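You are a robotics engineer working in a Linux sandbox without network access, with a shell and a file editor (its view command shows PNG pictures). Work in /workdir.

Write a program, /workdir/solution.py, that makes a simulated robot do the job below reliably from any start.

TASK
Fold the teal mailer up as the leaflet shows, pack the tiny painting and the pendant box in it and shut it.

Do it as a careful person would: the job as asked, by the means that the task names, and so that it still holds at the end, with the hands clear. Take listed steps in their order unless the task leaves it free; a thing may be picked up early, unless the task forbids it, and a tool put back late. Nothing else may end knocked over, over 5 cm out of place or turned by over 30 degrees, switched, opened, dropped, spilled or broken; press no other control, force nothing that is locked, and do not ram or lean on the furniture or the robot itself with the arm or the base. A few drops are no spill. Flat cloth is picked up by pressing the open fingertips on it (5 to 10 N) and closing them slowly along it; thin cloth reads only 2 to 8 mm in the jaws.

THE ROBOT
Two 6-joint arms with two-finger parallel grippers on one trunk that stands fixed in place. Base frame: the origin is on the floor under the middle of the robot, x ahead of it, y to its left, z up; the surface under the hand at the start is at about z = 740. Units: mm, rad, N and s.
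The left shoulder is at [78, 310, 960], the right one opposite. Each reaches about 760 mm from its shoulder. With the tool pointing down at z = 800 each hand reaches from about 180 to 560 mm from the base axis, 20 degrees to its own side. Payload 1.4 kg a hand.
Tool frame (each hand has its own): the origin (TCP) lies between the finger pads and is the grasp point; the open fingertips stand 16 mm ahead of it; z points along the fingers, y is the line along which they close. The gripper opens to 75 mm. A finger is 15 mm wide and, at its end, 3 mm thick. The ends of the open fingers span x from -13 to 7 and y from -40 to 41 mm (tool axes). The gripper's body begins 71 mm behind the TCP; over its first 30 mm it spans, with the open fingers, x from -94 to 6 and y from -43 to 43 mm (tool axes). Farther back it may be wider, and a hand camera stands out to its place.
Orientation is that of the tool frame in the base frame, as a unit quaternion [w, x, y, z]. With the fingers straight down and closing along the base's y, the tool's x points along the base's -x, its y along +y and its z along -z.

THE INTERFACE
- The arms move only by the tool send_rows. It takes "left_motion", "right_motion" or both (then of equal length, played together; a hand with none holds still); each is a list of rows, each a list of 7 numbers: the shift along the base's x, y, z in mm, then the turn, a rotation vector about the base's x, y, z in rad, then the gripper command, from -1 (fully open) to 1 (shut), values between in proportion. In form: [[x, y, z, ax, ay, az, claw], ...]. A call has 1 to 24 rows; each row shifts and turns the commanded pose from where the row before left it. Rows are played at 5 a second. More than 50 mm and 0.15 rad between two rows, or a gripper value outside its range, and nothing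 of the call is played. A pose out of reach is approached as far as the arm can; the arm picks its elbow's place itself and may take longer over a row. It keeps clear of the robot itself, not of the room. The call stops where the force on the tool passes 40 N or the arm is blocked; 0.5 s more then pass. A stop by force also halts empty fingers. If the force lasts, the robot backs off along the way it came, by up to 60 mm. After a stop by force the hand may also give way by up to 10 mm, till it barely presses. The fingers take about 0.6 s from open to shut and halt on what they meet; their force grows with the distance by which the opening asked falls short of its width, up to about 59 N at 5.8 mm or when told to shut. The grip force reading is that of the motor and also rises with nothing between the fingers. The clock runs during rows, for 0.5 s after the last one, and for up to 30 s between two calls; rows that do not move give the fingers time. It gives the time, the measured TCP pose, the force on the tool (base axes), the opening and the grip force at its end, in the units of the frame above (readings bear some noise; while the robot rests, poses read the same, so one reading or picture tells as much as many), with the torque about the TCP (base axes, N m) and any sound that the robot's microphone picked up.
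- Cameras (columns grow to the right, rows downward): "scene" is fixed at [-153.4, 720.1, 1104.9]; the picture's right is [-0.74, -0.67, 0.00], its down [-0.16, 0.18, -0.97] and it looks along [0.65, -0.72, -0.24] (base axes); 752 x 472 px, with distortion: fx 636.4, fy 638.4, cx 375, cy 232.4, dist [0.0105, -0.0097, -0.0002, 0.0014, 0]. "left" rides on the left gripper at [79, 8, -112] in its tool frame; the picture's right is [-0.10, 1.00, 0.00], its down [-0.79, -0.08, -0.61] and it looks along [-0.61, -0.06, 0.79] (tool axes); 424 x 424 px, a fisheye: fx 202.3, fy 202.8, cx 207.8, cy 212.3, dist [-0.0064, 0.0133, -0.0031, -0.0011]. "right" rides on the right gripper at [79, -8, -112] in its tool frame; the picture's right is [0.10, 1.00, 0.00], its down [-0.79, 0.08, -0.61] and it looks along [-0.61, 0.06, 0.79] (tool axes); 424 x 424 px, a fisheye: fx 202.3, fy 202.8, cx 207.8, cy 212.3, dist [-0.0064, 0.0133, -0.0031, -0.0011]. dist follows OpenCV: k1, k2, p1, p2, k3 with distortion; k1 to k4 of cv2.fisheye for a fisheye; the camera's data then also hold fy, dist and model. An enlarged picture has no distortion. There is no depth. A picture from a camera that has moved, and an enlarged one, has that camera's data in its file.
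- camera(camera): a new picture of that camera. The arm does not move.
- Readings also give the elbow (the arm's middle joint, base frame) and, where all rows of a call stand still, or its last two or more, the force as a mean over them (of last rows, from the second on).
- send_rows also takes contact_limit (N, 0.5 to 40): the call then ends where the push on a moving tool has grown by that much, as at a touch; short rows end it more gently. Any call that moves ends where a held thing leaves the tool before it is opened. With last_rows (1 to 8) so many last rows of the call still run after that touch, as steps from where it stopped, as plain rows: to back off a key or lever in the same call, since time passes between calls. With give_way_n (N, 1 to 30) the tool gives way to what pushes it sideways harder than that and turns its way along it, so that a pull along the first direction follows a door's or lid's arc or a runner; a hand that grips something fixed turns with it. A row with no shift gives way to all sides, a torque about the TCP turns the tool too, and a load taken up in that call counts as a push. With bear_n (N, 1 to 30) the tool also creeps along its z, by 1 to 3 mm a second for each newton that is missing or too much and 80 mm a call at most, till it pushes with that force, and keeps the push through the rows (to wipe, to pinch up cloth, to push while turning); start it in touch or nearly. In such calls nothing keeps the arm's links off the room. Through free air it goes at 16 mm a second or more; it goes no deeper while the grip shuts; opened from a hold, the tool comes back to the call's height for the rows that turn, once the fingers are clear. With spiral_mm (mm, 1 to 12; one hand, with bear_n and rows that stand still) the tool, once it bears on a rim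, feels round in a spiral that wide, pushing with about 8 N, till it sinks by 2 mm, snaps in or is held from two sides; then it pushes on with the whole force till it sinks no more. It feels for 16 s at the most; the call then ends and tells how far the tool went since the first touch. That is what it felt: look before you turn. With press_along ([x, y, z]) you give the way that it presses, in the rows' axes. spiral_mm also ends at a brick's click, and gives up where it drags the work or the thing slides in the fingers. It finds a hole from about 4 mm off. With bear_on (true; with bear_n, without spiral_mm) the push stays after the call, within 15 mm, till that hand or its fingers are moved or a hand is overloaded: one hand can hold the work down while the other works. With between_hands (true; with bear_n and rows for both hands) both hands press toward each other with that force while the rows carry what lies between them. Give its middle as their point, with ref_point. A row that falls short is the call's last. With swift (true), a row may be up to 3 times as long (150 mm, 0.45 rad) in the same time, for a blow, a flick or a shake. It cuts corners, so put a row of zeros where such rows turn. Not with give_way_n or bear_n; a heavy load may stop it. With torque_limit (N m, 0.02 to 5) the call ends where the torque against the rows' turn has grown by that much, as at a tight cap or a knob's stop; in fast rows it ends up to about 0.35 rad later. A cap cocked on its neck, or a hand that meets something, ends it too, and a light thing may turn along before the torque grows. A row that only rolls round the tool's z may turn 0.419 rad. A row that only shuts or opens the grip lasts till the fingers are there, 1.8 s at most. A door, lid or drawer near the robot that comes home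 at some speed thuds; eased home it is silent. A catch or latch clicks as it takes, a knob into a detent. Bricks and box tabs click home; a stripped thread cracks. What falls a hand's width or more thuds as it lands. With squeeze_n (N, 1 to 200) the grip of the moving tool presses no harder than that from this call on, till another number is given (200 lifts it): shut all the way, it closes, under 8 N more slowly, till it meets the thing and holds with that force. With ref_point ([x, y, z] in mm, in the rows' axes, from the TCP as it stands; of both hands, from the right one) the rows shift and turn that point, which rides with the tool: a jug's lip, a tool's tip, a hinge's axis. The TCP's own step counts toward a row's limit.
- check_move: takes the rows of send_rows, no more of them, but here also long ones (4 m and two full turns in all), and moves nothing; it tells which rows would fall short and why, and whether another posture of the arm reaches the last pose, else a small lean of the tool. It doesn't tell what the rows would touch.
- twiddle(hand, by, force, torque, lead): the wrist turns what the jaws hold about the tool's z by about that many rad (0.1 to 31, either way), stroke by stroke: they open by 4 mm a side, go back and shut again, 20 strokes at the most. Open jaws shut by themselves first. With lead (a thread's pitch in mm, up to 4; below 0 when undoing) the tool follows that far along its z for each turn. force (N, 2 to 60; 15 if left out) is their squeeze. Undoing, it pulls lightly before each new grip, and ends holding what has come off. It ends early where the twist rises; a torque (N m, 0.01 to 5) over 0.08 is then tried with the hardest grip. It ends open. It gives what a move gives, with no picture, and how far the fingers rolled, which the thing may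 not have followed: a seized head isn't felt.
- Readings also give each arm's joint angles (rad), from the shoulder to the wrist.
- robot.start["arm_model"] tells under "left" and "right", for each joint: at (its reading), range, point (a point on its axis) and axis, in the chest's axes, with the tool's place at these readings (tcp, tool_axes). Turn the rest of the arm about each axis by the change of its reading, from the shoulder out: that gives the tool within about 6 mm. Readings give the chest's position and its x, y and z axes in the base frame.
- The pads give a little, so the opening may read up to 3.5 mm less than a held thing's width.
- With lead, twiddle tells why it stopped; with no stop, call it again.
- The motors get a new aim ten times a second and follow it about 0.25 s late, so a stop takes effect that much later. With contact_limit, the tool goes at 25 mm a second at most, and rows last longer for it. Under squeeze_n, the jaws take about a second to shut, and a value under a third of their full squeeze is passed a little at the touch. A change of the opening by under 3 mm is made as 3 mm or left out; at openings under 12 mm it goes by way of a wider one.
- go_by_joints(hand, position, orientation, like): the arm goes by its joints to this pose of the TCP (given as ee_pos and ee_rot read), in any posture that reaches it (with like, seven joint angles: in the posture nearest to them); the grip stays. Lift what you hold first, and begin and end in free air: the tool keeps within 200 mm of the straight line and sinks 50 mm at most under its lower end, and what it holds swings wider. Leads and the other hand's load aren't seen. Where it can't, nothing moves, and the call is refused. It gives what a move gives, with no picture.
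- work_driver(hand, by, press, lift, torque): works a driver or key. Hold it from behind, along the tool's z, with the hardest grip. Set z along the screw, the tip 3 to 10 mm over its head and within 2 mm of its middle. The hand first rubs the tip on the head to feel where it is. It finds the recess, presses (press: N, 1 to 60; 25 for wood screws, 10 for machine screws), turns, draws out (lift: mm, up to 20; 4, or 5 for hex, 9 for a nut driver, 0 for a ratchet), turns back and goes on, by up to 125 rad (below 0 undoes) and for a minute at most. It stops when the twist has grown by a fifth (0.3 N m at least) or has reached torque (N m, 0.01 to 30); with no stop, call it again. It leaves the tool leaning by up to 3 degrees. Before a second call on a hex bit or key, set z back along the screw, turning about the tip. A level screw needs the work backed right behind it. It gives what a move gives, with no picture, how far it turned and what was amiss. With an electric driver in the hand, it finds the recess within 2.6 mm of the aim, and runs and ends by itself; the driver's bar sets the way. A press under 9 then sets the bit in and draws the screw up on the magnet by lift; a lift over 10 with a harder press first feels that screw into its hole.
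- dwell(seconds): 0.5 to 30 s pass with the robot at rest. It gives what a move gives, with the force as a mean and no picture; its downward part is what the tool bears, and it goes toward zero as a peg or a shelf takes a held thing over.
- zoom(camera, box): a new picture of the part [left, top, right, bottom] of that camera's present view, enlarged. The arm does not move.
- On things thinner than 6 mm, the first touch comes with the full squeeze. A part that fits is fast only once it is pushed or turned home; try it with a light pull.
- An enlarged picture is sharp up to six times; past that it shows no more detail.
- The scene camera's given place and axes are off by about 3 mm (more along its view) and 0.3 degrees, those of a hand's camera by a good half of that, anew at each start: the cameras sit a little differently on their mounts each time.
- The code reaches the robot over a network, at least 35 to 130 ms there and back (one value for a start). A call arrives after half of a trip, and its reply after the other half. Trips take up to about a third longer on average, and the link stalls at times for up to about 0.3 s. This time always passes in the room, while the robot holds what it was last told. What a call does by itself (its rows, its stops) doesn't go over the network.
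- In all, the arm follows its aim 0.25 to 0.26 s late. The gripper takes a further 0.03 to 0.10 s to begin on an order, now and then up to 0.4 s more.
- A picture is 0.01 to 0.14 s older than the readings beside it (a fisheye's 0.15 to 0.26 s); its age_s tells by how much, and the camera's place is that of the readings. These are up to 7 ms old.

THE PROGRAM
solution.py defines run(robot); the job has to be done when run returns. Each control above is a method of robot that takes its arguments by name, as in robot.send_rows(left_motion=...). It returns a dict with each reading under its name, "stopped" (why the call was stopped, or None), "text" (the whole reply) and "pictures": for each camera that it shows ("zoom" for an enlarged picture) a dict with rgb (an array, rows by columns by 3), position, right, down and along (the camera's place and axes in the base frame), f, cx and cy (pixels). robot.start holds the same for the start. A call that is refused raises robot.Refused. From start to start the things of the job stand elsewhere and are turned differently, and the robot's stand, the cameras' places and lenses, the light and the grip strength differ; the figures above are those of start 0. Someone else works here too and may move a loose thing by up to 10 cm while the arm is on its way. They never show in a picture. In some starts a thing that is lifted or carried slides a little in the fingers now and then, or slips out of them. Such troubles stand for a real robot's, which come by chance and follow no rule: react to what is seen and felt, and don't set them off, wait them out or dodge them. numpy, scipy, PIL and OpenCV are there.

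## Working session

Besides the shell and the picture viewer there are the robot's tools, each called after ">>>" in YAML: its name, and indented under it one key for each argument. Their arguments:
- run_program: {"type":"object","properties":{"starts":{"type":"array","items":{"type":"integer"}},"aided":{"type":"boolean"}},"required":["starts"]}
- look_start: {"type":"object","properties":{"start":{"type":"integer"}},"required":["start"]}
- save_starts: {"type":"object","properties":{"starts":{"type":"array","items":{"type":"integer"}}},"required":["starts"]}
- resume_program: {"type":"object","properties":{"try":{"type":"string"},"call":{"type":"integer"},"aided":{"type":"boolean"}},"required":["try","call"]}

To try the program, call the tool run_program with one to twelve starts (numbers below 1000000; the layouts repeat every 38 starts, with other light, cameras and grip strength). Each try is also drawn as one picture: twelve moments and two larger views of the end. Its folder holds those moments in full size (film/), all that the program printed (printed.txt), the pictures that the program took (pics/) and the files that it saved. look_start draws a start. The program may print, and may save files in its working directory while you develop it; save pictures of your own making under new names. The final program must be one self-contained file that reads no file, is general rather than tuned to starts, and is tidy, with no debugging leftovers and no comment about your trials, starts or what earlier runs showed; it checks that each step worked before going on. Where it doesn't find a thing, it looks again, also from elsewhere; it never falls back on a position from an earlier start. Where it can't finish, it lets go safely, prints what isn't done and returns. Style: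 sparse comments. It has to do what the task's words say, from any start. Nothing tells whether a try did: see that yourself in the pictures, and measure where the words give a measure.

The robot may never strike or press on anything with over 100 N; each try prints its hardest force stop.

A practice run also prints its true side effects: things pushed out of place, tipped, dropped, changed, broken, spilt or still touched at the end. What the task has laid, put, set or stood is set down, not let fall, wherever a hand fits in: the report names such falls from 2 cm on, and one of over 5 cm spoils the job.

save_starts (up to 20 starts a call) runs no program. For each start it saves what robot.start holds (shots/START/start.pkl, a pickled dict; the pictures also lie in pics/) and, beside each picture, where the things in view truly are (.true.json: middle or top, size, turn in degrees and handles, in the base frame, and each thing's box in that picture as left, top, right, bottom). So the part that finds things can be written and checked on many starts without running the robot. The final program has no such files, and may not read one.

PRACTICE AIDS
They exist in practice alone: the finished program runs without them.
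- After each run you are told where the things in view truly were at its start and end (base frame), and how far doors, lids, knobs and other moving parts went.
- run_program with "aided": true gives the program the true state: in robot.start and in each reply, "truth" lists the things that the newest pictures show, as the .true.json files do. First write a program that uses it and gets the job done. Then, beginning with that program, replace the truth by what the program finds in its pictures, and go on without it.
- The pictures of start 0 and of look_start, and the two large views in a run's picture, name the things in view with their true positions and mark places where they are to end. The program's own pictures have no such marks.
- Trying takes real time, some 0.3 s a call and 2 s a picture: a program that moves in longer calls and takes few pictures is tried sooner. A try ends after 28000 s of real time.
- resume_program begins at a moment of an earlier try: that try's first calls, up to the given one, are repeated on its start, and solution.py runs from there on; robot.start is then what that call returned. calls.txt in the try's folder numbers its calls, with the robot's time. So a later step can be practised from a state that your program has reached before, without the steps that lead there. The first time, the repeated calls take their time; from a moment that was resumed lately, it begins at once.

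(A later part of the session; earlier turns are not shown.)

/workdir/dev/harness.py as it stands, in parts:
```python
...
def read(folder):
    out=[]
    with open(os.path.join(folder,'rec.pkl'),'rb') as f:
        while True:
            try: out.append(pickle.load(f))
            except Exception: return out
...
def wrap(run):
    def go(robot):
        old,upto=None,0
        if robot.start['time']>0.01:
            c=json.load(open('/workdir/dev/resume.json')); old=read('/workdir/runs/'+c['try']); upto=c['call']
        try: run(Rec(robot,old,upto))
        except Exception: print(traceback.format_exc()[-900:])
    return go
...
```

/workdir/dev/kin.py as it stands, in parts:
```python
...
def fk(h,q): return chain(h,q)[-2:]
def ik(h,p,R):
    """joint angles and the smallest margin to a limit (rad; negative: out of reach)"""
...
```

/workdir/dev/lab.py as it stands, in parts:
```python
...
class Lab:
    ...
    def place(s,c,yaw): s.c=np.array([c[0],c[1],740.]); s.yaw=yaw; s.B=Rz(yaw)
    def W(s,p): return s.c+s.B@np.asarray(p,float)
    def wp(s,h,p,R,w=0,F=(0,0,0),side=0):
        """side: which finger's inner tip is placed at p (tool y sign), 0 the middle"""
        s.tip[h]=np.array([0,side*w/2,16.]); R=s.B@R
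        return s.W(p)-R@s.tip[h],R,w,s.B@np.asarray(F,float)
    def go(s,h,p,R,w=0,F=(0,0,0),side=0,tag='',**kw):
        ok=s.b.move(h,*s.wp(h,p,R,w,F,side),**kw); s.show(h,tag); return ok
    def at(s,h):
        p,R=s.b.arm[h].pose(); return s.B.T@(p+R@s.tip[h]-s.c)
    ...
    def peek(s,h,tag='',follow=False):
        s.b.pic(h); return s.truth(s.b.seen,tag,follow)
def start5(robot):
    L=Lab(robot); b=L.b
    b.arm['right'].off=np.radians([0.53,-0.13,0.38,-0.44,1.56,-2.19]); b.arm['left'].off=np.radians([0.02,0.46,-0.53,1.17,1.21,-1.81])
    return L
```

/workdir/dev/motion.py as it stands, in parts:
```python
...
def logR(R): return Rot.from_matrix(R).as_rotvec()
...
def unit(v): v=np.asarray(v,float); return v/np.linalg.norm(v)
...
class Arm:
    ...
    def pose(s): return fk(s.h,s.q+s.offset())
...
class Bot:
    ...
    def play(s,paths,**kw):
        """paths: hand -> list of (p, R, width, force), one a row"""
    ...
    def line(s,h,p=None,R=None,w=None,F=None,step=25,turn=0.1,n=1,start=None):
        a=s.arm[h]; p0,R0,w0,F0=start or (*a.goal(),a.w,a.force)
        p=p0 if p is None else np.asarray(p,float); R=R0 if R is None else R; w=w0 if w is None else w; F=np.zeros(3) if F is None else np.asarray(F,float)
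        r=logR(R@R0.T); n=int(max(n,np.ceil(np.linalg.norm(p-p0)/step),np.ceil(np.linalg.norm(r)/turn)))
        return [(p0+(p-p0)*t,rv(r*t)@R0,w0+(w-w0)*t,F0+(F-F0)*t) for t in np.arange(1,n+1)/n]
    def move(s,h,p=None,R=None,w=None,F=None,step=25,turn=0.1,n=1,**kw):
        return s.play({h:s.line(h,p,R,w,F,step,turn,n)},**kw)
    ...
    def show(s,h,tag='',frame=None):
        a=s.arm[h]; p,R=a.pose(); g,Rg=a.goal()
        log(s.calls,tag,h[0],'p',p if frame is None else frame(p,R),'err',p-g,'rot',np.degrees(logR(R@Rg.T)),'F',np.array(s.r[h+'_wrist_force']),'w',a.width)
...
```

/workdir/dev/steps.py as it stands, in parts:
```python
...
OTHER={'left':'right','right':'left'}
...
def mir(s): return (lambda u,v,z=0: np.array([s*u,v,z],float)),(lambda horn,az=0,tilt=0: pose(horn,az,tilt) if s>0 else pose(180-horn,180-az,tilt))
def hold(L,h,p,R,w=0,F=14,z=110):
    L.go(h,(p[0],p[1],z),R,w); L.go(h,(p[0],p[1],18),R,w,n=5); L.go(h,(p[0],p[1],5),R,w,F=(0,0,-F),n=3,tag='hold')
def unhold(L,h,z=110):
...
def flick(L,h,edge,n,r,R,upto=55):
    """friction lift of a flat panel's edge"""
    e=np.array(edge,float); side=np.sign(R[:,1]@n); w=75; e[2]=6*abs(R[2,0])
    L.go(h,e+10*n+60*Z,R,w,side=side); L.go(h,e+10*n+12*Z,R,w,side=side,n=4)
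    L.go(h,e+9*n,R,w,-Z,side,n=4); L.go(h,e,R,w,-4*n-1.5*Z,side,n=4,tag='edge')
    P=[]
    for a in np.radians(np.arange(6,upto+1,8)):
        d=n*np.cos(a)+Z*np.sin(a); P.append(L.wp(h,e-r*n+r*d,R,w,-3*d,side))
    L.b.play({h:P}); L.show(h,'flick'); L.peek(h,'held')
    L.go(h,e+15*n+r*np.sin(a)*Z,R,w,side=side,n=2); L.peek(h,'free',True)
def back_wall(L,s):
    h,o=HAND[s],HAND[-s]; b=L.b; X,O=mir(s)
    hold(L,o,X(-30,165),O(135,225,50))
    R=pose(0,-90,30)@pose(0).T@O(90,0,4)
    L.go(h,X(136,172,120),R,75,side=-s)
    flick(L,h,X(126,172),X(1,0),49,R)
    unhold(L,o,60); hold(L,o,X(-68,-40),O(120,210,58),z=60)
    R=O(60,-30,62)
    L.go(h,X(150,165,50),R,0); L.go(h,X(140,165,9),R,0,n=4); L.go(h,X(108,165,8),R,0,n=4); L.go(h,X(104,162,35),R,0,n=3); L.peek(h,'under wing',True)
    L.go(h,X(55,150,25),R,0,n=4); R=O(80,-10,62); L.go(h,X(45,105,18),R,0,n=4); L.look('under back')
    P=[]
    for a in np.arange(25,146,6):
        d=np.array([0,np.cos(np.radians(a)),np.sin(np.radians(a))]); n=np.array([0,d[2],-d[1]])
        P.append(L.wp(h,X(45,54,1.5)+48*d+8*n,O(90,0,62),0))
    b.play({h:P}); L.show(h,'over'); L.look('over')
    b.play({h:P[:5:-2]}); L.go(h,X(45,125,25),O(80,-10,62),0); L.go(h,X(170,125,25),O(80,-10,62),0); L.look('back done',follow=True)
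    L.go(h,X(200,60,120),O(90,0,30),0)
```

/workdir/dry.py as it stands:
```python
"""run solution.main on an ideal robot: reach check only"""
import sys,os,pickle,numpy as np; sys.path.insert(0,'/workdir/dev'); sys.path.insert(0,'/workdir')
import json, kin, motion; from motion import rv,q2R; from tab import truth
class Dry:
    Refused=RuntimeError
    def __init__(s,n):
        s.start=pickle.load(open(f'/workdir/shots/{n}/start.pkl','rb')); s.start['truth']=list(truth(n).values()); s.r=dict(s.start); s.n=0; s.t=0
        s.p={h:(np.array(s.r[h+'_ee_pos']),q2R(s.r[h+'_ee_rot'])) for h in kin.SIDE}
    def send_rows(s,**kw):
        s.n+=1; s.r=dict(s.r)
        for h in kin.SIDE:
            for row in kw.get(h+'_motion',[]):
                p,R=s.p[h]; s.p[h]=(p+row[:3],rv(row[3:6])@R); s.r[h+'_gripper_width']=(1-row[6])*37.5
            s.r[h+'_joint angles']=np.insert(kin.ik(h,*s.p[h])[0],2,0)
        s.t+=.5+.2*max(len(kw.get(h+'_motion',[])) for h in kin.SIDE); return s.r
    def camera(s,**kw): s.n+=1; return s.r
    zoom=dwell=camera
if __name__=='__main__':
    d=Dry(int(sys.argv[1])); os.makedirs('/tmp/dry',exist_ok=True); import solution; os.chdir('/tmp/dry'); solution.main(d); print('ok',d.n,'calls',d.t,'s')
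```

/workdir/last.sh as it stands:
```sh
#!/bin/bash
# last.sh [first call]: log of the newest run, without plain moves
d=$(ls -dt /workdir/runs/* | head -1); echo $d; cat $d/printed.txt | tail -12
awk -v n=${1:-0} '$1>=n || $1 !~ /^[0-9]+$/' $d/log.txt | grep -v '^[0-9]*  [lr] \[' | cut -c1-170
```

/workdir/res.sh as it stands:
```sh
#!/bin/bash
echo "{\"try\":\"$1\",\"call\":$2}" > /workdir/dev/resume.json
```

>>> run_program:
  starts: [5]
  aided: true

```text
start 5: the program ran to its end; ended at 50 s after 31 calls; force stops 0; side effects: post box is still touched; picture: runs/018_start5/film.png
truly, at the start (base frame, mm): teal mailer middle [424.0, -20.0, 741.0], turned -95.0 degrees; tiny painting middle [520.0, 312.0, 748.0], turned -130.0 degrees; teal mailer inside top [428.0, -20.0, 743.0], turned -95.0 degrees; pendant box middle [666.0, -204.0, 749.0], turned -121.0 degrees; teal mailer right inner wall middle [408.0, -202.0, 741.0], turned to 0.0 degrees (shut 90.0, open 0.0); teal mailer right wall top middle [411.0, -170.0, 741.0], turned to 0.0 degrees (shut 90.0, open 0.0); teal mailer left inner wall middle [440.0, 162.0, 741.0], turned to 0.0 degrees (shut 90.0, open 0.0); teal mailer right front ear middle [333.0, -121.0, 741.0], turned to -0.0 degrees (shut 90.0, open 0.0); teal mailer right outer wall middle [414.0, -137.0, 741.0], turned to -0.0 degrees (shut 90.0, open 0.0); teal mailer left wall top middle [437.0, 130.0, 741.0], turned to 0.0 degrees (shut 90.0, open 0.0); teal mailer left front ear middle [352.0, 96.0, 741.0], turned to -0.0 degrees (shut 90.0, open 0.0)
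truly, at the end (base frame, mm): teal mailer middle [422.0, -20.0, 741.0], turned -96.0 degrees; tiny painting middle [520.0, 312.0, 748.0], turned -130.0 degrees; teal mailer inside top [426.0, -20.0, 743.0], turned -96.0 degrees; pendant box middle [666.0, -204.0, 749.0], turned -121.0 degrees; teal mailer right front ear middle [330.0, -120.0, 742.0], turned to 0.0 degrees (shut 90.0, open 0.0); teal mailer right outer wall middle [410.0, -137.0, 741.0], turned to 0.0 degrees (shut 90.0, open 0.0); teal mailer right wall top middle [407.0, -170.0, 742.0], turned to 0.0 degrees (shut 90.0, open 0.0); teal mailer front wall middle [339.0, -12.0, 742.0], turned to 0.0 degrees (shut 90.0, open 0.0); teal mailer right inner wall middle [404.0, -202.0, 742.0], turned to 0.0 degrees (shut 90.0, open 0.0); teal mailer right back ear middle [493.0, -136.0, 742.0], turned to 0.0 degrees (shut 90.0, open 0.0); teal mailer back wall middle [505.0, -28.0, 742.0], turned to -0.0 degrees (shut 90.0, open 0.0); teal mailer left inner wall middle [440.0, 162.0, 742.0], turned to -0.0 degrees (shut 90.0, open 0.0); teal mailer left wall top middle [437.0, 130.0, 742.0], turned to -0.0 degrees (shut 90.0, open 0.0); teal mailer left back ear middle [514.0, 80.0, 742.0], turned to 0.0 degrees (shut 90.0, open 0.0); teal mailer left outer wall middle [433.0, 98.0, 742.0], turned to 0.0 degrees (shut 90.0, open 0.0); teal mailer left front ear middle [351.0, 96.0, 742.0], turned to 0.0 degrees (shut 90.0, open 0.0)
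truly, parts that move: teal mailer right inner wall turns from 90 (shut) to 0 (open) degrees: 0 at the start, 0 to 0 on the way, 0 at the end; teal mailer right wall top turns from 90 (shut) to 0 (open) degrees: 0 at the start, 0 to 0 on the way, 0 at the end; teal mailer left inner wall turns from 90 (shut) to 0 (open) degrees: 0 at the start, 0 to 0 on the way, -0 at the end; teal mailer right front ear turns from 90 (shut) to 0 (open) degrees: -0 at the start, -0 to -0 on the way, 0 at the end; teal mailer right outer wall turns from 90 (shut) to 0 (open) degrees: -0 at the start, -0 to -0 on the way, 0 at the end; teal mailer left wall top turns from 90 (shut) to 0 (open) degrees: 0 at the start, 0 to 0 on the way, -0 at the end; teal mailer left front ear turns from 90 (shut) to 0 (open) degrees: -0 at the start, -0 to -0 on the way, 0 at the end; teal mailer lid turns from 90 (shut) to 0 (open) degrees: -0 at the start, -0 to -0 on the way, 0 at the end
```

```bash
cd /workdir && ./last.sh
```

```text
/workdir/runs/018_start5
3 hold r [ 31.1 163.2  -2.8] err [ 1.1 -1.8 -7.8] F [ 4.6 -5.  17.3] w 0.0
8 edge l [-127.3  167.4    1.4] err [-1.3 -4.6 -1.6] F [-5.8 -4.1  3. ] w 75.1
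9 flick l [-96.2 162.4  27.4] err [  9.6  -9.6 -15.3] F [-1.9 -5.8 -0.3] w 75.1
10     held ([424.0, -20.0, 742.0], -95.0, 0) 
12     free ([424.0, -20.0, 742.0], -95.0, 0) 
16 hold r [ 71.4 -42.6  -1.1] err [ 3.4 -2.6 -6.1] F [ 3.5 -3.7 15.7] w 0.0
21     under wing ([422.0, -20.0, 741.0], -96.0, 0) 
24     under back ([422.0, -20.0, 741.0], -96.0, 0) 
25 over l [-44.6  17.2  33.9] err [ 0.4 -2.  -1.7] F [-0.1  3.1 -2.1] w 0.0
26     over ([422.0, -20.0, 741.0], -96.0, 0) 
30     back done ([422.0, -20.0, 741.0], -96.0, 0) 
```

```bash
cd /workdir && python3 - <<'EOF'
s=open('/workdir/dev/steps.py').read()
s=s.replace("def back_wall(L,s):","""def drag(L,h,at,horn,c,yaw,F=9,w=70):
    R=pose(horn); b=L.b
    L.go(h,(*at,100),R,w); L.go(h,(*at,16),R,w,n=5); L.go(h,(*at,3),R,w,F=(0,0,-F),n=3,tag='press')
    L.place(c,yaw); L.go(h,(*at,3),R,w,F=(0,0,-F),step=10,turn=.06,tag='dragged'); L.go(h,(*at,100),R,w); L.peek(h,'dragged',True)
def back_wall(L,s):""").replace("R=pose(0,-90,30)@pose(0).T@O(90,0,4)","R=O(90,0,4)").replace("X(136,172,120)","X(136,168,120)").replace("X(126,172)","X(126,168)")
open('/workdir/dev/steps.py','w').write(s)
EOF
cat > solution.py <<'EOF'
import sys; sys.path.insert(0,'/workdir/dev')
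from steps import *; import harness
def main(robot):
    L=start5(robot); b=L.b
    drag(L,'right',(0,30),90,(355,0),-90)
    back_wall(L,-1)
run=harness.wrap(main)
EOF
python3 dry.py 5
```

```text
Traceback (most recent call last):
  File "/workdir/dry.py", line 19, in <module>
    d=Dry(int(sys.argv[1])); os.makedirs('/tmp/dry',exist_ok=True); import solution; os.chdir('/tmp/dry'); solution.main(d); print('ok',d.n,'calls',d.t,'s')
                                                                                                           ~~~~~~~~~~~~~^^^
  File "/workdir/solution.py", line 6, in main
    back_wall(L,-1)
    ~~~~~~~~~^^^^^^
  File "/workdir/dev/steps.py", line 27, in back_wall
    L.go(h,X(136,168,120),R,75,side=-s)
    ~~~~^^^^^^^^^^^^^^^^^^^^^^^^^^^^^^^
  File "/workdir/dev/lab.py", line 18, in go
    ok=s.b.move(h,*s.wp(h,p,R,w,F,side),**kw); s.show(h,tag); return ok
  File "/workdir/dev/motion.py", line 81, in move
    return s.play({h:s.line(h,p,R,w,F,step,turn,n)},**kw)
           ~~~~~~^^^^^^^^^^^^^^^^^^^^^^^^^^^^^^^^^^^^^^^^
  File "/workdir/dev/motion.py", line 71, in play
    if m<0.01: raise RuntimeError('out of reach %s %s %s %.2f'%(h,p,np.degrees(q),m))
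               ^^^^^^^^^^^^^^^^^^^^^^^^^^^^^^^^^^^^^^^^^^^^^^^^^^^^^^^^^^^^^^^^^^^^^^
RuntimeError: out of reach left [506.4 175.3 907.2] [13.7 69.  13.8 97.3 87.2  9.7] -0.16
```

```bash
cd /workdir && sed -i "s/s.r=dict(s.start); s.n=0/s.r=dict(s.start,truth=[]); s.n=0/" dry.py && sed -i "s/L.go(h,X(136,168,120),R,75,side=-s)/L.go(h,X(136,60,100),R,75,side=-s)/; s/e+10\*n+60\*Z/e+10*n+30*Z/" dev/steps.py && python3 dry.py 5 2>&1 | tail -4; python3 - <<'EOF'
import sys; sys.path.insert(0,'/workdir/dev')
from lab import *
# reach of a vertical tool: largest x by y and tip height, horn ahead
for z in (0,30,60,100,150,200,250):
    print(z,[max([x for x in range(300,700,5) if ik('right',np.array([x,y,756+z]),DOWN)[1]>0.05] or [0]) for y in (100,50,0,-50,-100,-150,-200)])
EOF
```

```text
  File "/workdir/dev/motion.py", line 71, in play
    if m<0.01: raise RuntimeError('out of reach %s %s %s %.2f'%(h,p,np.degrees(q),m))
               ^^^^^^^^^^^^^^^^^^^^^^^^^^^^^^^^^^^^^^^^^^^^^^^^^^^^^^^^^^^^^^^^^^^^^^
RuntimeError: out of reach left [523.   99.7 788.6] [20.4 82.5 13.8 82.4 86.3 20.5] -0.07
0 [360, 410, 450, 480, 505, 520, 535]
30 [355, 405, 445, 475, 500, 520, 530]
60 [350, 400, 440, 470, 495, 515, 525]
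100 [335, 390, 430, 460, 485, 505, 515]
150 [0, 355, 400, 435, 460, 480, 490]
200 [0, 0, 340, 380, 410, 430, 445]
250 [0, 0, 0, 0, 315, 345, 360]
```

```bash
cd /workdir && sed -i "s/(355,0),-90/(372,-10),-62/" solution.py && python3 - <<'EOF'
s=open('/workdir/dev/steps.py').read()
s=s.replace("hold(L,o,X(-30,165),O(135,225,50))","hold(L,o,X(-10,165),O(150,240,50))").replace("R=O(60,-30,62)","R=O(80,-10,62)")
open('/workdir/dev/steps.py','w').write(s)
EOF
python3 dry.py 5 2>&1 | tail -4
```

```text
ok 37 calls 55.0 s
```

>>> run_program:
  starts: [5]
  aided: true

```text
start 5: the program ran to its end; ended at 24 s after 10 calls; force stops 0; side effects: post box lid is still touched; picture: runs/019_start5/film.png
truly, at the start (base frame, mm): teal mailer middle [424.0, -20.0, 741.0], turned -95.0 degrees; tiny painting middle [520.0, 312.0, 748.0], turned -130.0 degrees; teal mailer inside top [428.0, -20.0, 743.0], turned -95.0 degrees; pendant box middle [666.0, -204.0, 749.0], turned -121.0 degrees; teal mailer right inner wall middle [408.0, -202.0, 741.0], turned to 0.0 degrees (shut 90.0, open 0.0); teal mailer right wall top middle [411.0, -170.0, 741.0], turned to 0.0 degrees (shut 90.0, open 0.0); teal mailer left inner wall middle [440.0, 162.0, 741.0], turned to 0.0 degrees (shut 90.0, open 0.0); teal mailer right front ear middle [333.0, -121.0, 741.0], turned to -0.0 degrees (shut 90.0, open 0.0); teal mailer right outer wall middle [414.0, -137.0, 741.0], turned to -0.0 degrees (shut 90.0, open 0.0); teal mailer left wall top middle [437.0, 130.0, 741.0], turned to 0.0 degrees (shut 90.0, open 0.0); teal mailer left front ear middle [352.0, 96.0, 741.0], turned to -0.0 degrees (shut 90.0, open 0.0)
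truly, at the end (base frame, mm): teal mailer middle [394.0, -6.0, 742.0], turned -91.0 degrees; tiny painting middle [520.0, 312.0, 748.0], turned -130.0 degrees; teal mailer inside top [398.0, -6.0, 743.0], turned -91.0 degrees; pendant box middle [666.0, -204.0, 749.0], turned -121.0 degrees; teal mailer lid middle [559.0, -10.0, 741.0], turned to 0.0 degrees (shut 90.0, open 0.0); teal mailer back wall middle [477.0, -8.0, 742.0], turned to -0.0 degrees (shut 90.0, open 0.0); teal mailer right lid wing middle [557.0, -109.0, 742.0], turned to 0.0 degrees (shut 90.0, open 0.0); teal mailer tuck flap middle [637.0, -12.0, 742.0], turned to 0.0 degrees (shut 90.0, open 0.0); teal mailer left back ear middle [479.0, 100.0, 742.0], turned to 0.0 degrees (shut 90.0, open 0.0); teal mailer left lid wing middle [562.0, 88.0, 742.0], turned to 0.0 degrees (shut 90.0, open 0.0); teal mailer right back ear middle [473.0, -117.0, 742.0], turned to 0.0 degrees (shut 90.0, open 0.0); teal mailer left outer wall middle [397.0, 112.0, 742.0], turned to 0.0 degrees (shut 90.0, open 0.0); teal mailer left wall top middle [398.0, 145.0, 742.0], turned to 0.0 degrees (shut 90.0, open 0.0); teal mailer left inner wall middle [398.0, 177.0, 742.0], turned to 0.0 degrees (shut 90.0, open 0.0); teal mailer right outer wall middle [391.0, -124.0, 742.0], turned to 0.0 degrees (shut 90.0, open 0.0); teal mailer left front ear middle [314.0, 105.0, 742.0], turned to 0.0 degrees (shut 90.0, open 0.0)
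truly, parts that move: teal mailer right inner wall turns from 90 (shut) to 0 (open) degrees: 0 at the start, 0 to 0 on the way, -0 at the end; teal mailer right wall top turns from 90 (shut) to 0 (open) degrees: 0 at the start, 0 to 0 on the way, -0 at the end; teal mailer left inner wall turns from 90 (shut) to 0 (open) degrees: 0 at the start, 0 to 0 on the way, 0 at the end; teal mailer right front ear turns from 90 (shut) to 0 (open) degrees: -0 at the start, -0 to -0 on the way, 0 at the end; teal mailer right outer wall turns from 90 (shut) to 0 (open) degrees: -0 at the start, -0 to -0 on the way, 0 at the end; teal mailer left wall top turns from 90 (shut) to 0 (open) degrees: 0 at the start, 0 to 0 on the way, 0 at the end; teal mailer left front ear turns from 90 (shut) to 0 (open) degrees: -0 at the start, -0 to -0 on the way, 0 at the end; teal mailer back wall turns from 90 (shut) to 0 (open) degrees: -0 at the start, -0 to -0 on the way, -0 at the end
~~~^^^^^^
  File "/workdir/dev/steps.py", line 28, in back_wall
    flick(L,h,X(126,168),X(1,0),49,R)
    ~~~~~^^^^^^^^^^^^^^^^^^^^^^^^^^^^
  File "/workdir/dev/steps.py", line 12, in flick
    L.go(h,e+10*n+30*Z,R,w,side=side); L.go(h,e+10*n+12*Z,R,w,side=side,n=4)
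    ~~~~^^^^^^^^^^^^^^^^^^^^^^^^^^^^^
  File "/workdir/dev/lab.py", line 18, in go
    ok=s.b.move(h,*s.wp(h,p,R,w,F,side),**kw); s.show(h,tag); return ok
  File "/workdir/dev/motion.py", line 81, in move
    return s.play({h:s.line(h,p,R,w,F,step,turn,n)},**kw)
           ~~~~~~^^^^^^^^^^^^^^^^^^^^^^^^^^^^^^^^^^^^^^^^
  File "/workdir/dev/motion.py", line 71, in play
    if m<0.01: raise RuntimeError('out of reach %s %s %s %.2f'%(h,p,np.degrees(q),m))
               ^^^^^^^^^^^^^^^^^^^^^^^^^^^^^^^^^^^^^^^^^^^^^^^^^^^^^^^^^^^^^^^^^^^^^^
RuntimeError: out of reach left [509.7  91.7 823.6] [21.8 78.5 13.8 86.3 86.3 20.8] -0.04
```

```bash
cd /workdir && ./last.sh
```

```text
/workdir/runs/019_start5
    L.go(h,e+10*n+30*Z,R,w,side=side); L.go(h,e+10*n+12*Z,R,w,side=side,n=4)
    ~~~~^^^^^^^^^^^^^^^^^^^^^^^^^^^^^
  File "/workdir/dev/lab.py", line 18, in go
    ok=s.b.move(h,*s.wp(h,p,R,w,F,side),**kw); s.show(h,tag); return ok
  File "/workdir/dev/motion.py", line 81, in move
    return s.play({h:s.line(h,p,R,w,F,step,turn,n)},**kw)
           ~~~~~~^^^^^^^^^^^^^^^^^^^^^^^^^^^^^^^^^^^^^^^^
  File "/workdir/dev/motion.py", line 71, in play
    if m<0.01: raise RuntimeError('out of reach %s %s %s %.2f'%(h,p,np.degrees(q),m))
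               ^^^^^^^^^^^^^^^^^^^^^^^^^^^^^^^^^^^^^^^^^^^^^^^^^^^^^^^^^^^^^^^^^^^^^^
RuntimeError: out of reach left [509.7  91.7 823.6] [21.8 78.5 13.8 86.3 86.3 20.8] -0.04

3 press r [-2.8 25.8  1.9] err [-2.8 -4.2 -1.1] F [ 0.8  1.6 11.9] w 68.8
4 dragged r [ 6.2 53.   5. ] err [ 6.2 23.   2. ] F [1.8 6.2 7.4] w 68.8
6     dragged ([394.0, -6.0, 742.0], -91.0, 0) 
STOP stopped in row 6 (right hand): the arm was blocked; the commanded pose is now the measured one
9 hold r [ 12.3 164.3   3.8] err [-0.  0.  0.] F [ 1.1 -0.8  2.6] w 0.0
```

```bash
cd /workdir && python3 - <<'EOF'
import sys; sys.path.insert(0,'/workdir/dev')
import harness, numpy as np
np.set_printoptions(precision=2,suppress=True,linewidth=150)
for t,ns in (('019_start5',(3,4,9)),('018_start5',(3,16))):
    R=harness.read('runs/'+t)
    for n in ns:
        k=R[n][1]; 
        for h in k: print(t,n,h,len(k[h]),np.array(k[h]).sum(0))
        print('   ',R[n][2]['stopped'], R[n][2]['right_joint angles'], np.array(R[n][2]['right_ee_pos'])-R[n-1][2]['right_ee_pos'])
EOF
```

```text
019_start5 3 right_motion 3 [ -7.83 -10.64 -43.47  -0.05   0.02   0.    -2.6 ]
    None [0.56, 1.241, 0.0, 0.759, 1.155, 1.536, 0.689] [  1.8   1.1 -10.8]
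019_start5 4 right_motion 10 [-44.    35.53  29.43   0.06  -0.06   0.6   -8.67]
    None [0.689, 1.114, 0.0, 0.986, 0.965, 1.564, 0.269] [-30.4  28.2   2.4]
019_start5 9 right_motion 6 [ -83.25  -44.49 -115.74   -0.22    0.34    0.      6.  ]
    stopped in row 6 (right hand): the arm was blocked; the commanded pose is now the measured one [0.401, 0.937, 0.0, 1.819, -0.464, 1.471, 1.555] [ 1.6  0.5 -6.3]
018_start5 3 right_motion 3 [ -73.63  -33.58 -108.54   -0.18    0.31   -0.02    3.  ]
    None [0.243, 1.012, 0.0, 1.649, -0.307, 1.213, 1.307] [  1.7  -1.6 -14.5]
018_start5 16 right_motion 3 [-38.2  -23.24 -67.83  -0.16   0.21  -0.05   3.  ]
    None [0.213, 0.829, 0.0, 2.538, -1.07, 0.937, 1.154] [ -4.9  -2.3 -18.3]
```

```bash
cd /workdir && python3 - <<'EOF'
s=open('/workdir/dev/steps.py').read()
a=s.index('def drag'); b=s.index('def back_wall')
s=s[:a]+'''def both(L,goals,**kw):
    b=L.b; P={h:b.line(h,*L.wp(h,*g),**kw) for h,g in goals.items()}; n=max(map(len,P.values())); kw['n']=n
    b.play({h:b.line(h,*L.wp(h,*g),**kw) for h,g in goals.items()})
def drag(L,spots,c,yaw,F=5,mu=0.7):
    b=L.b; R={'right':pose(90,-45,15),'left':pose(90,225,15)}
    for z,f,n in((80,0,1),(16,0,5),(3,F,3)): both(L,{h:((*spots[h],z),R[h],0,-f*Z) for h in HANDS},n=n)
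    c0,y0=L.c[:2].copy(),L.yaw; P={h:[] for h in HANDS}; n=int(max(np.linalg.norm(c-c0)/10,abs(yaw-y0)/3))+1
    for t in np.arange(1,n+1)/n:
        last={h:L.W((*spots[h],3)) for h in HANDS}; L.place(c0+(c-c0)*t,y0+(yaw-y0)*t)
        for h in HANDS: P[h].append(L.wp(h,(*spots[h],3),R[h],0,-F*Z+mu*F*L.B.T@unit(L.W((*spots[h],3))-last[h])))
    b.play(P); L.show('left','dragged'); L.show('right','dragged')
    for z,n in((5,2),(90,1)): both(L,{h:((*spots[h],z),R[h],0) for h in HANDS},n=n)
    L.peek('left','dragged',True)
'''+s[b:]
s=s.replace("w=0,F=14,z=110","w=0,F=9,z=110").replace("F=(0,0,-F),n=3,tag='hold'","F=(0,0,-F),n=4,tag='hold'").replace("hold(L,o,X(-10,165),O(150,240,50))","hold(L,o,X(-100,172),O(135,225,35),z=70)")
open('/workdir/dev/steps.py','w').write(s)
EOF
cat > solution.py <<'EOF'
import sys; sys.path.insert(0,'/workdir/dev')
from steps import *; import harness
def main(robot):
    L=start5(robot); b=L.b
    drag(L,{'left':(-175,20),'right':(175,20)},np.array([372,-10]),-62)
    back_wall(L,-1)
run=harness.wrap(main)
EOF
python3 dry.py 5 2>&1 | tail -4
```

```text
ok 38 calls 52.49999999999999 s
```

>>> run_program:
  starts: [5]
  aided: true

```text
start 5: the program ran to its end; ended at 26 s after 15 calls; force stops 0; side effects: post box right dust is still touched; post box left dust is still touched; picture: runs/020_start5/film.png
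truly, at the start (base frame, mm): teal mailer middle [424.0, -20.0, 741.0], turned -95.0 degrees; tiny painting middle [520.0, 312.0, 748.0], turned -130.0 degrees; teal mailer inside top [428.0, -20.0, 743.0], turned -95.0 degrees; pendant box middle [666.0, -204.0, 749.0], turned -121.0 degrees; teal mailer right inner wall middle [408.0, -202.0, 741.0], turned to 0.0 degrees (shut 90.0, open 0.0); teal mailer right wall top middle [411.0, -170.0, 741.0], turned to 0.0 degrees (shut 90.0, open 0.0); teal mailer left inner wall middle [440.0, 162.0, 741.0], turned to 0.0 degrees (shut 90.0, open 0.0); teal mailer right front ear middle [333.0, -121.0, 741.0], turned to -0.0 degrees (shut 90.0, open 0.0); teal mailer right outer wall middle [414.0, -137.0, 741.0], turned to -0.0 degrees (shut 90.0, open 0.0); teal mailer left wall top middle [437.0, 130.0, 741.0], turned to 0.0 degrees (shut 90.0, open 0.0); teal mailer left front ear middle [352.0, 96.0, 741.0], turned to -0.0 degrees (shut 90.0, open 0.0)
truly, at the end (base frame, mm): teal mailer middle [397.0, -5.0, 742.0], turned -71.0 degrees; tiny painting middle [520.0, 312.0, 748.0], turned -130.0 degrees; teal mailer inside top [400.0, -3.0, 743.0], turned -71.0 degrees; pendant box middle [666.0, -204.0, 749.0], turned -121.0 degrees; teal mailer right lid wing middle [586.0, -43.0, 741.0], turned to -0.0 degrees (shut 90.0, open 0.0); teal mailer left lid wing middle [521.0, 143.0, 741.0], turned to -0.0 degrees (shut 90.0, open 0.0); teal mailer right back ear middle [510.0, -80.0, 742.0], turned to 0.0 degrees (shut 90.0, open 0.0); teal mailer lid middle [553.0, 50.0, 741.0], turned to 0.0 degrees (shut 90.0, open 0.0); teal mailer left back ear middle [438.0, 125.0, 742.0], turned to 0.0 degrees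 (shut 90.0, open 0.0); teal mailer tuck flap middle [627.0, 75.0, 741.0], turned to 0.0 degrees (shut 90.0, open 0.0); teal mailer back wall middle [476.0, 23.0, 742.0], turned to -0.0 degrees (shut 90.0, open 0.0); teal mailer right outer wall middle [435.0, -116.0, 742.0], turned to 0.0 degrees (shut 90.0, open 0.0); teal mailer right wall top middle [446.0, -147.0, 742.0], turned to -0.0 degrees (shut 90.0, open 0.0); teal mailer right inner wall middle [457.0, -178.0, 742.0], turned to 0.0 degrees (shut 90.0, open 0.0); teal mailer left outer wall middle [358.0, 107.0, 742.0], turned to -0.0 degrees (shut 90.0, open 0.0); teal mailer left wall top middle [347.0, 138.0, 742.0], turned to -0.0 degrees (shut 90.0, open 0.0)
truly, parts that move: teal mailer right inner wall turns from 90 (shut) to 0 (open) degrees: 0 at the start, 0 to 0 on the way, 0 at the end; teal mailer right wall top turns from 90 (shut) to 0 (open) degrees: 0 at the start, 0 to 0 on the way, -0 at the end; teal mailer left inner wall turns from 90 (shut) to 0 (open) degrees: 0 at the start, 0 to 0 on the way, 0 at the end; teal mailer right front ear turns from 90 (shut) to 0 (open) degrees: -0 at the start, -0 to -0 on the way, 0 at the end; teal mailer right outer wall turns from 90 (shut) to 0 (open) degrees: -0 at the start, -0 to -0 on the way, 0 at the end; teal mailer left wall top turns from 90 (shut) to 0 (open) degrees: 0 at the start, 0 to 0 on the way, -0 at the end; teal mailer left front ear turns from 90 (shut) to 0 (open) degrees: -0 at the start, -0 to -0 on the way, 0 at the end; teal mailer left outer wall turns from 90 (shut) to 0 (open) degrees: -0 at the start, -0 to -0 on the way, -0 at the end
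Traceback (most recent call last):
  File "/workdir/dev/harness.py", line 34, in go
    try: run(Rec(robot,old,upto))
         ~~~^^^^^^^^^^^^^^^^^^^^^
  File "solution.py", line 6, in main
    back_wall(L,-1)
    ~~~~~~~~~^^^^^^
  File "/workdir/dev/steps.py", line 37, in back_wall
    flick(L,h,X(126,168),X(1,0),49,R)
    ~~~~~^^^^^^^^^^^^^^^^^^^^^^^^^^^^
  File "/workdir/dev/steps.py", line 17, in flick
    L.b.play({h:P}); L.show(h,'flick'); L.peek(h,'held')
    ~~~~~~~~^^^^^^^
  File "/workdir/dev/motion.py", line 71, in play
    if m<0.01: raise RuntimeError('out of reach %s %s %s %.2f'%(h,p,np.degrees(q),m))
               ^^^^^^^^^^^^^^^^^^^^^^^^^^^^^^^^^^^^^^^^^^^^^^^^^^^^^^^^^^^^^^^^^^^^^^
RuntimeError: out of reach left [533.2 115.4 798.2] [17.3 81.3 13.8 82.5 86.8 36.4] -0.02
```

```bash
cd /workdir && ./last.sh
```

```text
/workdir/runs/020_start5
    ~~~~~~~~~^^^^^^
  File "/workdir/dev/steps.py", line 37, in back_wall
    flick(L,h,X(126,168),X(1,0),49,R)
    ~~~~~^^^^^^^^^^^^^^^^^^^^^^^^^^^^
  File "/workdir/dev/steps.py", line 17, in flick
    L.b.play({h:P}); L.show(h,'flick'); L.peek(h,'held')
    ~~~~~~~~^^^^^^^
  File "/workdir/dev/motion.py", line 71, in play
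    if m<0.01: raise RuntimeError('out of reach %s %s %s %.2f'%(h,p,np.degrees(q),m))
               ^^^^^^^^^^^^^^^^^^^^^^^^^^^^^^^^^^^^^^^^^^^^^^^^^^^^^^^^^^^^^^^^^^^^^^
RuntimeError: out of reach left [533.2 115.4 798.2] [17.3 81.3 13.8 82.5 86.8 36.4] -0.02

4 dragged l [-178.8   22.5    3.3] err [-3.8  2.5  0.3] F [0.5 4.3 6.4] w 0.0
4 dragged r [176.3  33.3   3.1] err [ 1.3 13.3  0.1] F [ 1.4 -3.7  5.4] w 0.0
7     dragged ([397.0, -5.0, 742.0], -71.0, 0) 
10 hold r [ 98.7 164.9   0.2] err [-1.3 -7.1 -4.8] F [ 3.2 -0.  14.2] w 0.0
15 edge l [-129.6  174.3   -2.3] err [-3.6  6.3 -2.3] F [-6.8 -0.1  2.2] w 75.1
```

```bash
cd /workdir
python3 - <<'EOF'
s=open('/workdir/dev/steps.py').read()
a=s.index('def drag'); b=s.index('def back_wall')
s=s[:a]+'''def lean_for(h,tips,R,want=0.1):
    for t in range(0,60,4):
        d=np.mean(tips,0)-[60,300*SIDE[h],0]; Q=pose(0,np.degrees(np.arctan2(-d[1],-d[0])),t)@pose(0).T
        if all(ik(h,p-Q@r@[0,0,16],Q@r)[1]>want for p,r in zip(tips,R)): break
    return Q
def drag(L,spots,c,yaw,F=2,sq=3):
    b=L.b; c0,y0=L.c[:2].copy(),L.yaw; n=int(max(np.linalg.norm(c-c0)/10,abs(yaw-y0)/3))+1
    S={h:np.array([*spots[h],0.]) for h in HANDS}; N={h:unit(S[h]-S[OTHER[h]]) for h in HANDS}
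    T=[(np.array([*(c0+(c-c0)*t),740]),Rz(y0+(yaw-y0)*t)) for t in np.arange(n+1)/n]
    Q={h:lean_for(h,[o+B@S[h]+z*Z for o,B in T for z in(0,50)],[B@pose(90) for o,B in T for z in(0,50)]) for h in HANDS}
    def wp(h,i,out,z,F=np.zeros(3)):
        o,B=T[i]; R=Q[h]@B@pose(90); return o+B@(S[h]+out*N[h])+z*Z-R@[0,0,16],R,0,F
    def go(i,out,z,f,sq,n):
        G={h:wp(h,i,out,z,-f*Z-sq*T[i][1]@N[h]) for h in HANDS}; n=max(len(b.line(h,*G[h],n=n)) for h in HANDS); b.play({h:b.line(h,*G[h],n=n) for h in HANDS})
    go(0,16,50,0,0,1); go(0,16,12,0,0,3); go(0,15,0,F/2,0,3); go(0,3,0,F,sq,4)
    b.play({h:[wp(h,i,3,0,-F*Z-sq*T[i][1]@N[h]+F*unit(wp(h,i,3,0)[0]-wp(h,i-1,3,0)[0])) for i in range(1,n+1)] for h in HANDS})
    L.place(c,yaw); L.show('left','dragged'); L.show('right','dragged')
    go(n,16,5,0,0,2); go(n,16,60,0,0,2)
    L.peek('left','dragged',True)
'''+s[b:]
s=s.replace("side=np.sign(R[:,1]@n); w=75;","side=np.sign(R[:,1]@n); w=45;").replace("R=O(90,0,4)","R=O(90,0,9)")
open('/workdir/dev/steps.py','w').write(s)
EOF
cat > solution.py <<'EOF'
import sys; sys.path.insert(0,'/workdir/dev')
from steps import *; import harness
def main(robot):
    L=start5(robot); b=L.b
    drag(L,{'left':(-134.7,78),'right':(134.7,78)},np.array([372,-10]),-62)
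    back_wall(L,-1)
run=harness.wrap(main)
EOF
python3 dry.py 5 2>&1 | tail -4
```

```text
  File "/workdir/dev/motion.py", line 71, in play
    if m<0.01: raise RuntimeError('out of reach %s %s %s %.2f'%(h,p,np.degrees(q),m))
               ^^^^^^^^^^^^^^^^^^^^^^^^^^^^^^^^^^^^^^^^^^^^^^^^^^^^^^^^^^^^^^^^^^^^^^
RuntimeError: out of reach right [522.1 -90.7 817.4] [22.  77.3 16.9 79.9 83.6  3.1] 0.00
```

```bash
cd /workdir && sed -i 's/for z in(0,50)/for z in(0,70)/g; s/want=0.1)/want=0.2)/; s/o+B@S\[h\]+z\*Z for o,B/o+B@(S[h]+10*N[h])+z*Z for o,B/' dev/steps.py && python3 dry.py 5 2>&1 | tail -12
```

```text
ok 39 calls 53.39999999999999 s
```

>>> run_program:
  starts: [5]
  aided: true

```text
start 5: the program ran to its end; ended at 13 s after 8 calls; force stops 0; side effects: none; picture: runs/021_start5/film.png
truly, at the start (base frame, mm): teal mailer middle [424.0, -20.0, 741.0], turned -95.0 degrees; tiny painting middle [520.0, 312.0, 748.0], turned -130.0 degrees; teal mailer inside top [428.0, -20.0, 743.0], turned -95.0 degrees; pendant box middle [666.0, -204.0, 749.0], turned -121.0 degrees; teal mailer right inner wall middle [408.0, -202.0, 741.0], turned to 0.0 degrees (shut 90.0, open 0.0); teal mailer right wall top middle [411.0, -170.0, 741.0], turned to 0.0 degrees (shut 90.0, open 0.0); teal mailer left inner wall middle [440.0, 162.0, 741.0], turned to 0.0 degrees (shut 90.0, open 0.0); teal mailer right front ear middle [333.0, -121.0, 741.0], turned to -0.0 degrees (shut 90.0, open 0.0); teal mailer right outer wall middle [414.0, -137.0, 741.0], turned to -0.0 degrees (shut 90.0, open 0.0); teal mailer left wall top middle [437.0, 130.0, 741.0], turned to 0.0 degrees (shut 90.0, open 0.0); teal mailer left front ear middle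 [352.0, 96.0, 741.0], turned to -0.0 degrees (shut 90.0, open 0.0)
truly, at the end (base frame, mm): teal mailer middle [378.0, -5.0, 742.0], turned -63.0 degrees; tiny painting middle [520.0, 312.0, 748.0], turned -130.0 degrees; teal mailer inside top [382.0, -3.0, 743.0], turned -63.0 degrees; pendant box middle [666.0, -204.0, 749.0], turned -121.0 degrees; teal mailer left back ear middle [403.0, 129.0, 742.0], turned to 0.3 degrees (shut 90.0, open 0.0); teal mailer right back ear middle [500.0, -66.0, 742.0], turned to 0.0 degrees (shut 90.0, open 0.0); teal mailer left wall top middle [311.0, 130.0, 742.0], turned to 0.0 degrees (shut 90.0, open 0.0); teal mailer left outer wall middle [326.0, 101.0, 742.0], turned to -0.0 degrees (shut 90.0, open 0.0); teal mailer right wall top middle [446.0, -140.0, 742.0], turned to 0.0 degrees (shut 90.0, open 0.0); teal mailer left inner wall middle [297.0, 159.0, 742.0], turned to 0.0 degrees (shut 90.0, open 0.0); teal mailer right inner wall middle [460.0, -169.0, 742.0], turned to 0.0 degrees (shut 90.0, open 0.0); teal mailer right outer wall middle [431.0, -111.0, 742.0], turned to 0.0 degrees (shut 90.0, open 0.0); teal mailer right lid wing middle [571.0, -19.0, 742.0], turned to 0.0 degrees (shut 90.0, open 0.0); teal mailer left lid wing middle [483.0, 157.0, 742.0], turned to 0.0 degrees (shut 90.0, open 0.0); teal mailer back wall middle [453.0, 32.0, 742.0], turned to -0.0 degrees (shut 90.0, open 0.0); teal mailer left front ear middle [256.0, 56.0, 742.0], turned to 0.0 degrees (shut 90.0, open 0.0)
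truly, parts that move: teal mailer right inner wall turns from 90 (shut) to 0 (open) degrees: 0 at the start, 0 to 0 on the way, 0 at the end; teal mailer right wall top turns from 90 (shut) to 0 (open) degrees: 0 at the start, 0 to 0 on the way, 0 at the end; teal mailer left inner wall turns from 90 (shut) to 0 (open) degrees: 0 at the start, 0 to 0 on the way, 0 at the end; teal mailer right front ear turns from 90 (shut) to 0 (open) degrees: -0 at the start, -0 to -0 on the way, -0 at the end; teal mailer right outer wall turns from 90 (shut) to 0 (open) degrees: -0 at the start, -0 to -0 on the way, 0 at the end; teal mailer left wall top turns from 90 (shut) to 0 (open) degrees: 0 at the start, 0 to 0 on the way, 0 at the end; teal mailer left front ear turns from 90 (shut) to 0 (open) degrees: -0 at the start, -0 to -0 on the way, 0 at the end; teal mailer left back ear turns from 90 (shut) to 0 (open) degrees: 0 at the start, 0 to 0.3 on the way, 0.3 at the end
line 43, in back_wall
    hold(L,o,X(-100,172),O(135,225,35),z=70)
    ~~~~^^^^^^^^^^^^^^^^^^^^^^^^^^^^^^^^^^^^
  File "/workdir/dev/steps.py", line 6, in hold
    L.go(h,(p[0],p[1],z),R,w); L.go(h,(p[0],p[1],18),R,w,n=5); L.go(h,(p[0],p[1],5),R,w,F=(0,0,-F),n=4,tag='hold')
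    ~~~~^^^^^^^^^^^^^^^^^^^^^
  File "/workdir/dev/lab.py", line 18, in go
    ok=s.b.move(h,*s.wp(h,p,R,w,F,side),**kw); s.show(h,tag); return ok
  File "/workdir/dev/motion.py", line 81, in move
    return s.play({h:s.line(h,p,R,w,F,step,turn,n)},**kw)
           ~~~~~~^^^^^^^^^^^^^^^^^^^^^^^^^^^^^^^^^^^^^^^^
  File "/workdir/dev/motion.py", line 71, in play
    if m<0.01: raise RuntimeError('out of reach %s %s %s %.2f'%(h,p,np.degrees(q),m))
               ^^^^^^^^^^^^^^^^^^^^^^^^^^^^^^^^^^^^^^^^^^^^^^^^^^^^^^^^^^^^^^^^^^^^^^
RuntimeError: out of reach right [554.5 -49.5 820.9] [18.9 76.9 20.8 66.8 69.3 25.5] 0.01
```

```bash
cd /workdir && ./last.sh
```

```text
/workdir/runs/021_start5
    L.go(h,(p[0],p[1],z),R,w); L.go(h,(p[0],p[1],18),R,w,n=5); L.go(h,(p[0],p[1],5),R,w,F=(0,0,-F),n=4,tag='hold')
    ~~~~^^^^^^^^^^^^^^^^^^^^^
  File "/workdir/dev/lab.py", line 18, in go
    ok=s.b.move(h,*s.wp(h,p,R,w,F,side),**kw); s.show(h,tag); return ok
  File "/workdir/dev/motion.py", line 81, in move
    return s.play({h:s.line(h,p,R,w,F,step,turn,n)},**kw)
           ~~~~~~^^^^^^^^^^^^^^^^^^^^^^^^^^^^^^^^^^^^^^^^
  File "/workdir/dev/motion.py", line 71, in play
    if m<0.01: raise RuntimeError('out of reach %s %s %s %.2f'%(h,p,np.degrees(q),m))
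               ^^^^^^^^^^^^^^^^^^^^^^^^^^^^^^^^^^^^^^^^^^^^^^^^^^^^^^^^^^^^^^^^^^^^^^
RuntimeError: out of reach right [554.5 -49.5 820.9] [18.9 76.9 20.8 66.8 69.3 25.5] 0.01

5 dragged l [-136.    75.4    0.5] err [ 1.7 -2.6  0.5] F [-0.6  3.1  2.2] w 0.0
5 dragged r [137.6  79.1   0.6] err [-0.1  1.1  0.6] F [ 3.6 -4.1  3.1] w 0.0
8     dragged ([378.0, -5.0, 742.0], -63.0, 0) 
```

```bash
cd /workdir && python3 - <<'EOF'
s=open('/workdir/dev/motion.py').read()
s=s.replace("    def move(s,h,","""    def arcline(s,h,p,R,w=None,step=35,turn=0.13,n=1):
        a=s.arm[h]; q0=a.aim+a.off; q1,m=ik(h,p,R); w=a.w if w is None else w
        if m<0.01: raise RuntimeError('out of reach %s %s %s %.2f'%(h,p,np.degrees(q1),m))
        P=[fk(h,q0+(q1-q0)*t) for t in np.linspace(0,1,9)]
        n=int(max(n,np.ceil(8*max(max(np.linalg.norm(x[0]-y[0])/step,np.linalg.norm(logR(x[1]@y[1].T))/turn) for x,y in zip(P,P[1:])))))
        return [(*fk(h,q0+(q1-q0)*t),w,np.zeros(3)) for t in np.arange(1,n+1)/n]
    def move(s,h,""").replace("if m<0.01: raise RuntimeError('out of reach %s %s %s %.2f'%(h,p,np.degrees(q),m))","if m<0.0: raise RuntimeError('out of reach %s %s %s %.2f'%(h,p,np.degrees(q),m))")
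open('/workdir/dev/motion.py','w').write(s)
s=open('/workdir/dev/lab.py').read()
s=s.replace("    def at(s,h):","""    def swing(s,h,p,R,w=0,side=0):
        s.b.play({h:s.b.arcline(h,*s.wp(h,p,R,w,side=side)[:3])})
    def at(s,h):""")
open('/workdir/dev/lab.py','w').write(s)
s=open('/workdir/dev/steps.py').read()
s=s.replace("L.go(h,(p[0],p[1],z),R,w); L.go(h,(p[0],p[1],18)","L.swing(h,(p[0],p[1],z),R,w); L.go(h,(p[0],p[1],18)").replace("O(135,225,35)","O(135,225,45)")
open('/workdir/dev/steps.py','w').write(s)
s=open('/workdir/dev/harness.py').read()
s=s.replace("print(traceback.format_exc()[-900:])","print(' | '.join(l.strip()[-90:] for l in traceback.format_exc().splitlines() if l.strip().startswith('File') or not l.startswith(' '))[-700:])")
open('/workdir/dev/harness.py','w').write(s)
EOF
python3 dry.py 5 2>&1 | tail -2; ./res.sh 021_start5 8
```

```text
ok 39 calls 53.19999999999999 s
```

>>> resume_program:
  try: "021_start5"
  call: 8
  aided: true

```text
start 5: the program ran to its end; ended at 57 s after 31 calls; force stops 0; side effects: post box is still touched; picture: runs/022_start5/film.png
truly, at the start (base frame, mm): teal mailer middle [424.0, -20.0, 741.0], turned -95.0 degrees; tiny painting middle [520.0, 312.0, 748.0], turned -130.0 degrees; teal mailer inside top [428.0, -20.0, 743.0], turned -95.0 degrees; pendant box middle [666.0, -204.0, 749.0], turned -121.0 degrees; teal mailer right inner wall middle [408.0, -202.0, 741.0], turned to 0.0 degrees (shut 90.0, open 0.0); teal mailer right wall top middle [411.0, -170.0, 741.0], turned to 0.0 degrees (shut 90.0, open 0.0); teal mailer left inner wall middle [440.0, 162.0, 741.0], turned to 0.0 degrees (shut 90.0, open 0.0); teal mailer right front ear middle [333.0, -121.0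, 741.0], turned to -0.0 degrees (shut 90.0, open 0.0); teal mailer right outer wall middle [414.0, -137.0, 741.0], turned to -0.0 degrees (shut 90.0, open 0.0); teal mailer left wall top middle [437.0, 130.0, 741.0], turned to 0.0 degrees (shut 90.0, open 0.0); teal mailer left front ear middle [352.0, 96.0, 741.0], turned to -0.0 degrees (shut 90.0, open 0.0)
truly, at the end (base frame, mm): teal mailer middle [376.0, -7.0, 741.0], turned -64.0 degrees; tiny painting middle [521.0, 312.0, 748.0], turned -130.0 degrees; teal mailer inside top [380.0, -5.0, 743.0], turned -64.0 degrees; pendant box middle [666.0, -204.0, 749.0], turned -121.0 degrees; teal mailer right front ear middle [350.0, -140.0, 742.0], turned to 1.2 degrees (shut 90.0, open 0.0); teal mailer right outer wall middle [428.0, -113.0, 742.0], turned to 0.2 degrees (shut 90.0, open 0.0); teal mailer right wall top middle [442.0, -142.0, 742.0], turned to 0.5 degrees (shut 90.0, open 0.0); teal mailer front wall middle [301.0, -43.0, 742.0], turned to 0.0 degrees (shut 90.0, open 0.0); teal mailer right inner wall middle [456.0, -171.0, 742.0], turned to 0.3 degrees (shut 90.0, open 0.0); teal mailer right back ear middle [497.0, -68.0, 742.0], turned to 0.7 degrees (shut 90.0, open 0.0); teal mailer left inner wall middle [296.0, 158.0, 742.0], turned to 0.0 degrees (shut 90.0, open 0.0); teal mailer back wall middle [451.0, 30.0, 742.0], turned to 0.0 degrees (shut 90.0, open 0.0); teal mailer left wall top middle [310.0, 129.0, 742.0], turned to -0.0 degrees (shut 90.0, open 0.0); teal mailer left back ear middle [402.0, 127.0, 742.0], turned to 0.3 degrees (shut 90.0, open 0.0); teal mailer left outer wall middle [324.0, 100.0, 742.0], turned to 0.0 degrees (shut 90.0, open 0.0); teal mailer left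 lid wing middle [482.0, 155.0, 742.0], turned to 0.1 degrees (shut 90.0, open 0.0)
truly, parts that move: teal mailer right inner wall turns from 90 (shut) to 0 (open) degrees: 0 at the start, 0 to 0.3 on the way, 0.3 at the end; teal mailer right wall top turns from 90 (shut) to 0 (open) degrees: 0 at the start, 0 to 0.5 on the way, 0.5 at the end; teal mailer left inner wall turns from 90 (shut) to 0 (open) degrees: 0 at the start, 0 to 0 on the way, 0 at the end; teal mailer right front ear turns from 90 (shut) to 0 (open) degrees: -0 at the start, -0 to 1.2 on the way, 1.2 at the end; teal mailer right outer wall turns from 90 (shut) to 0 (open) degrees: -0 at the start, -0 to 4.9 on the way, 0.2 at the end; teal mailer left wall top turns from 90 (shut) to 0 (open) degrees: 0 at the start, 0 to 0 on the way, -0 at the end; teal mailer left front ear turns from 90 (shut) to 0 (open) degrees: -0 at the start, -0 to -0 on the way, -0 at the end; teal mailer left back ear turns from 90 (shut) to 0 (open) degrees: 0 at the start, 0 to 0.3 on the way, 0.3 at the end
```

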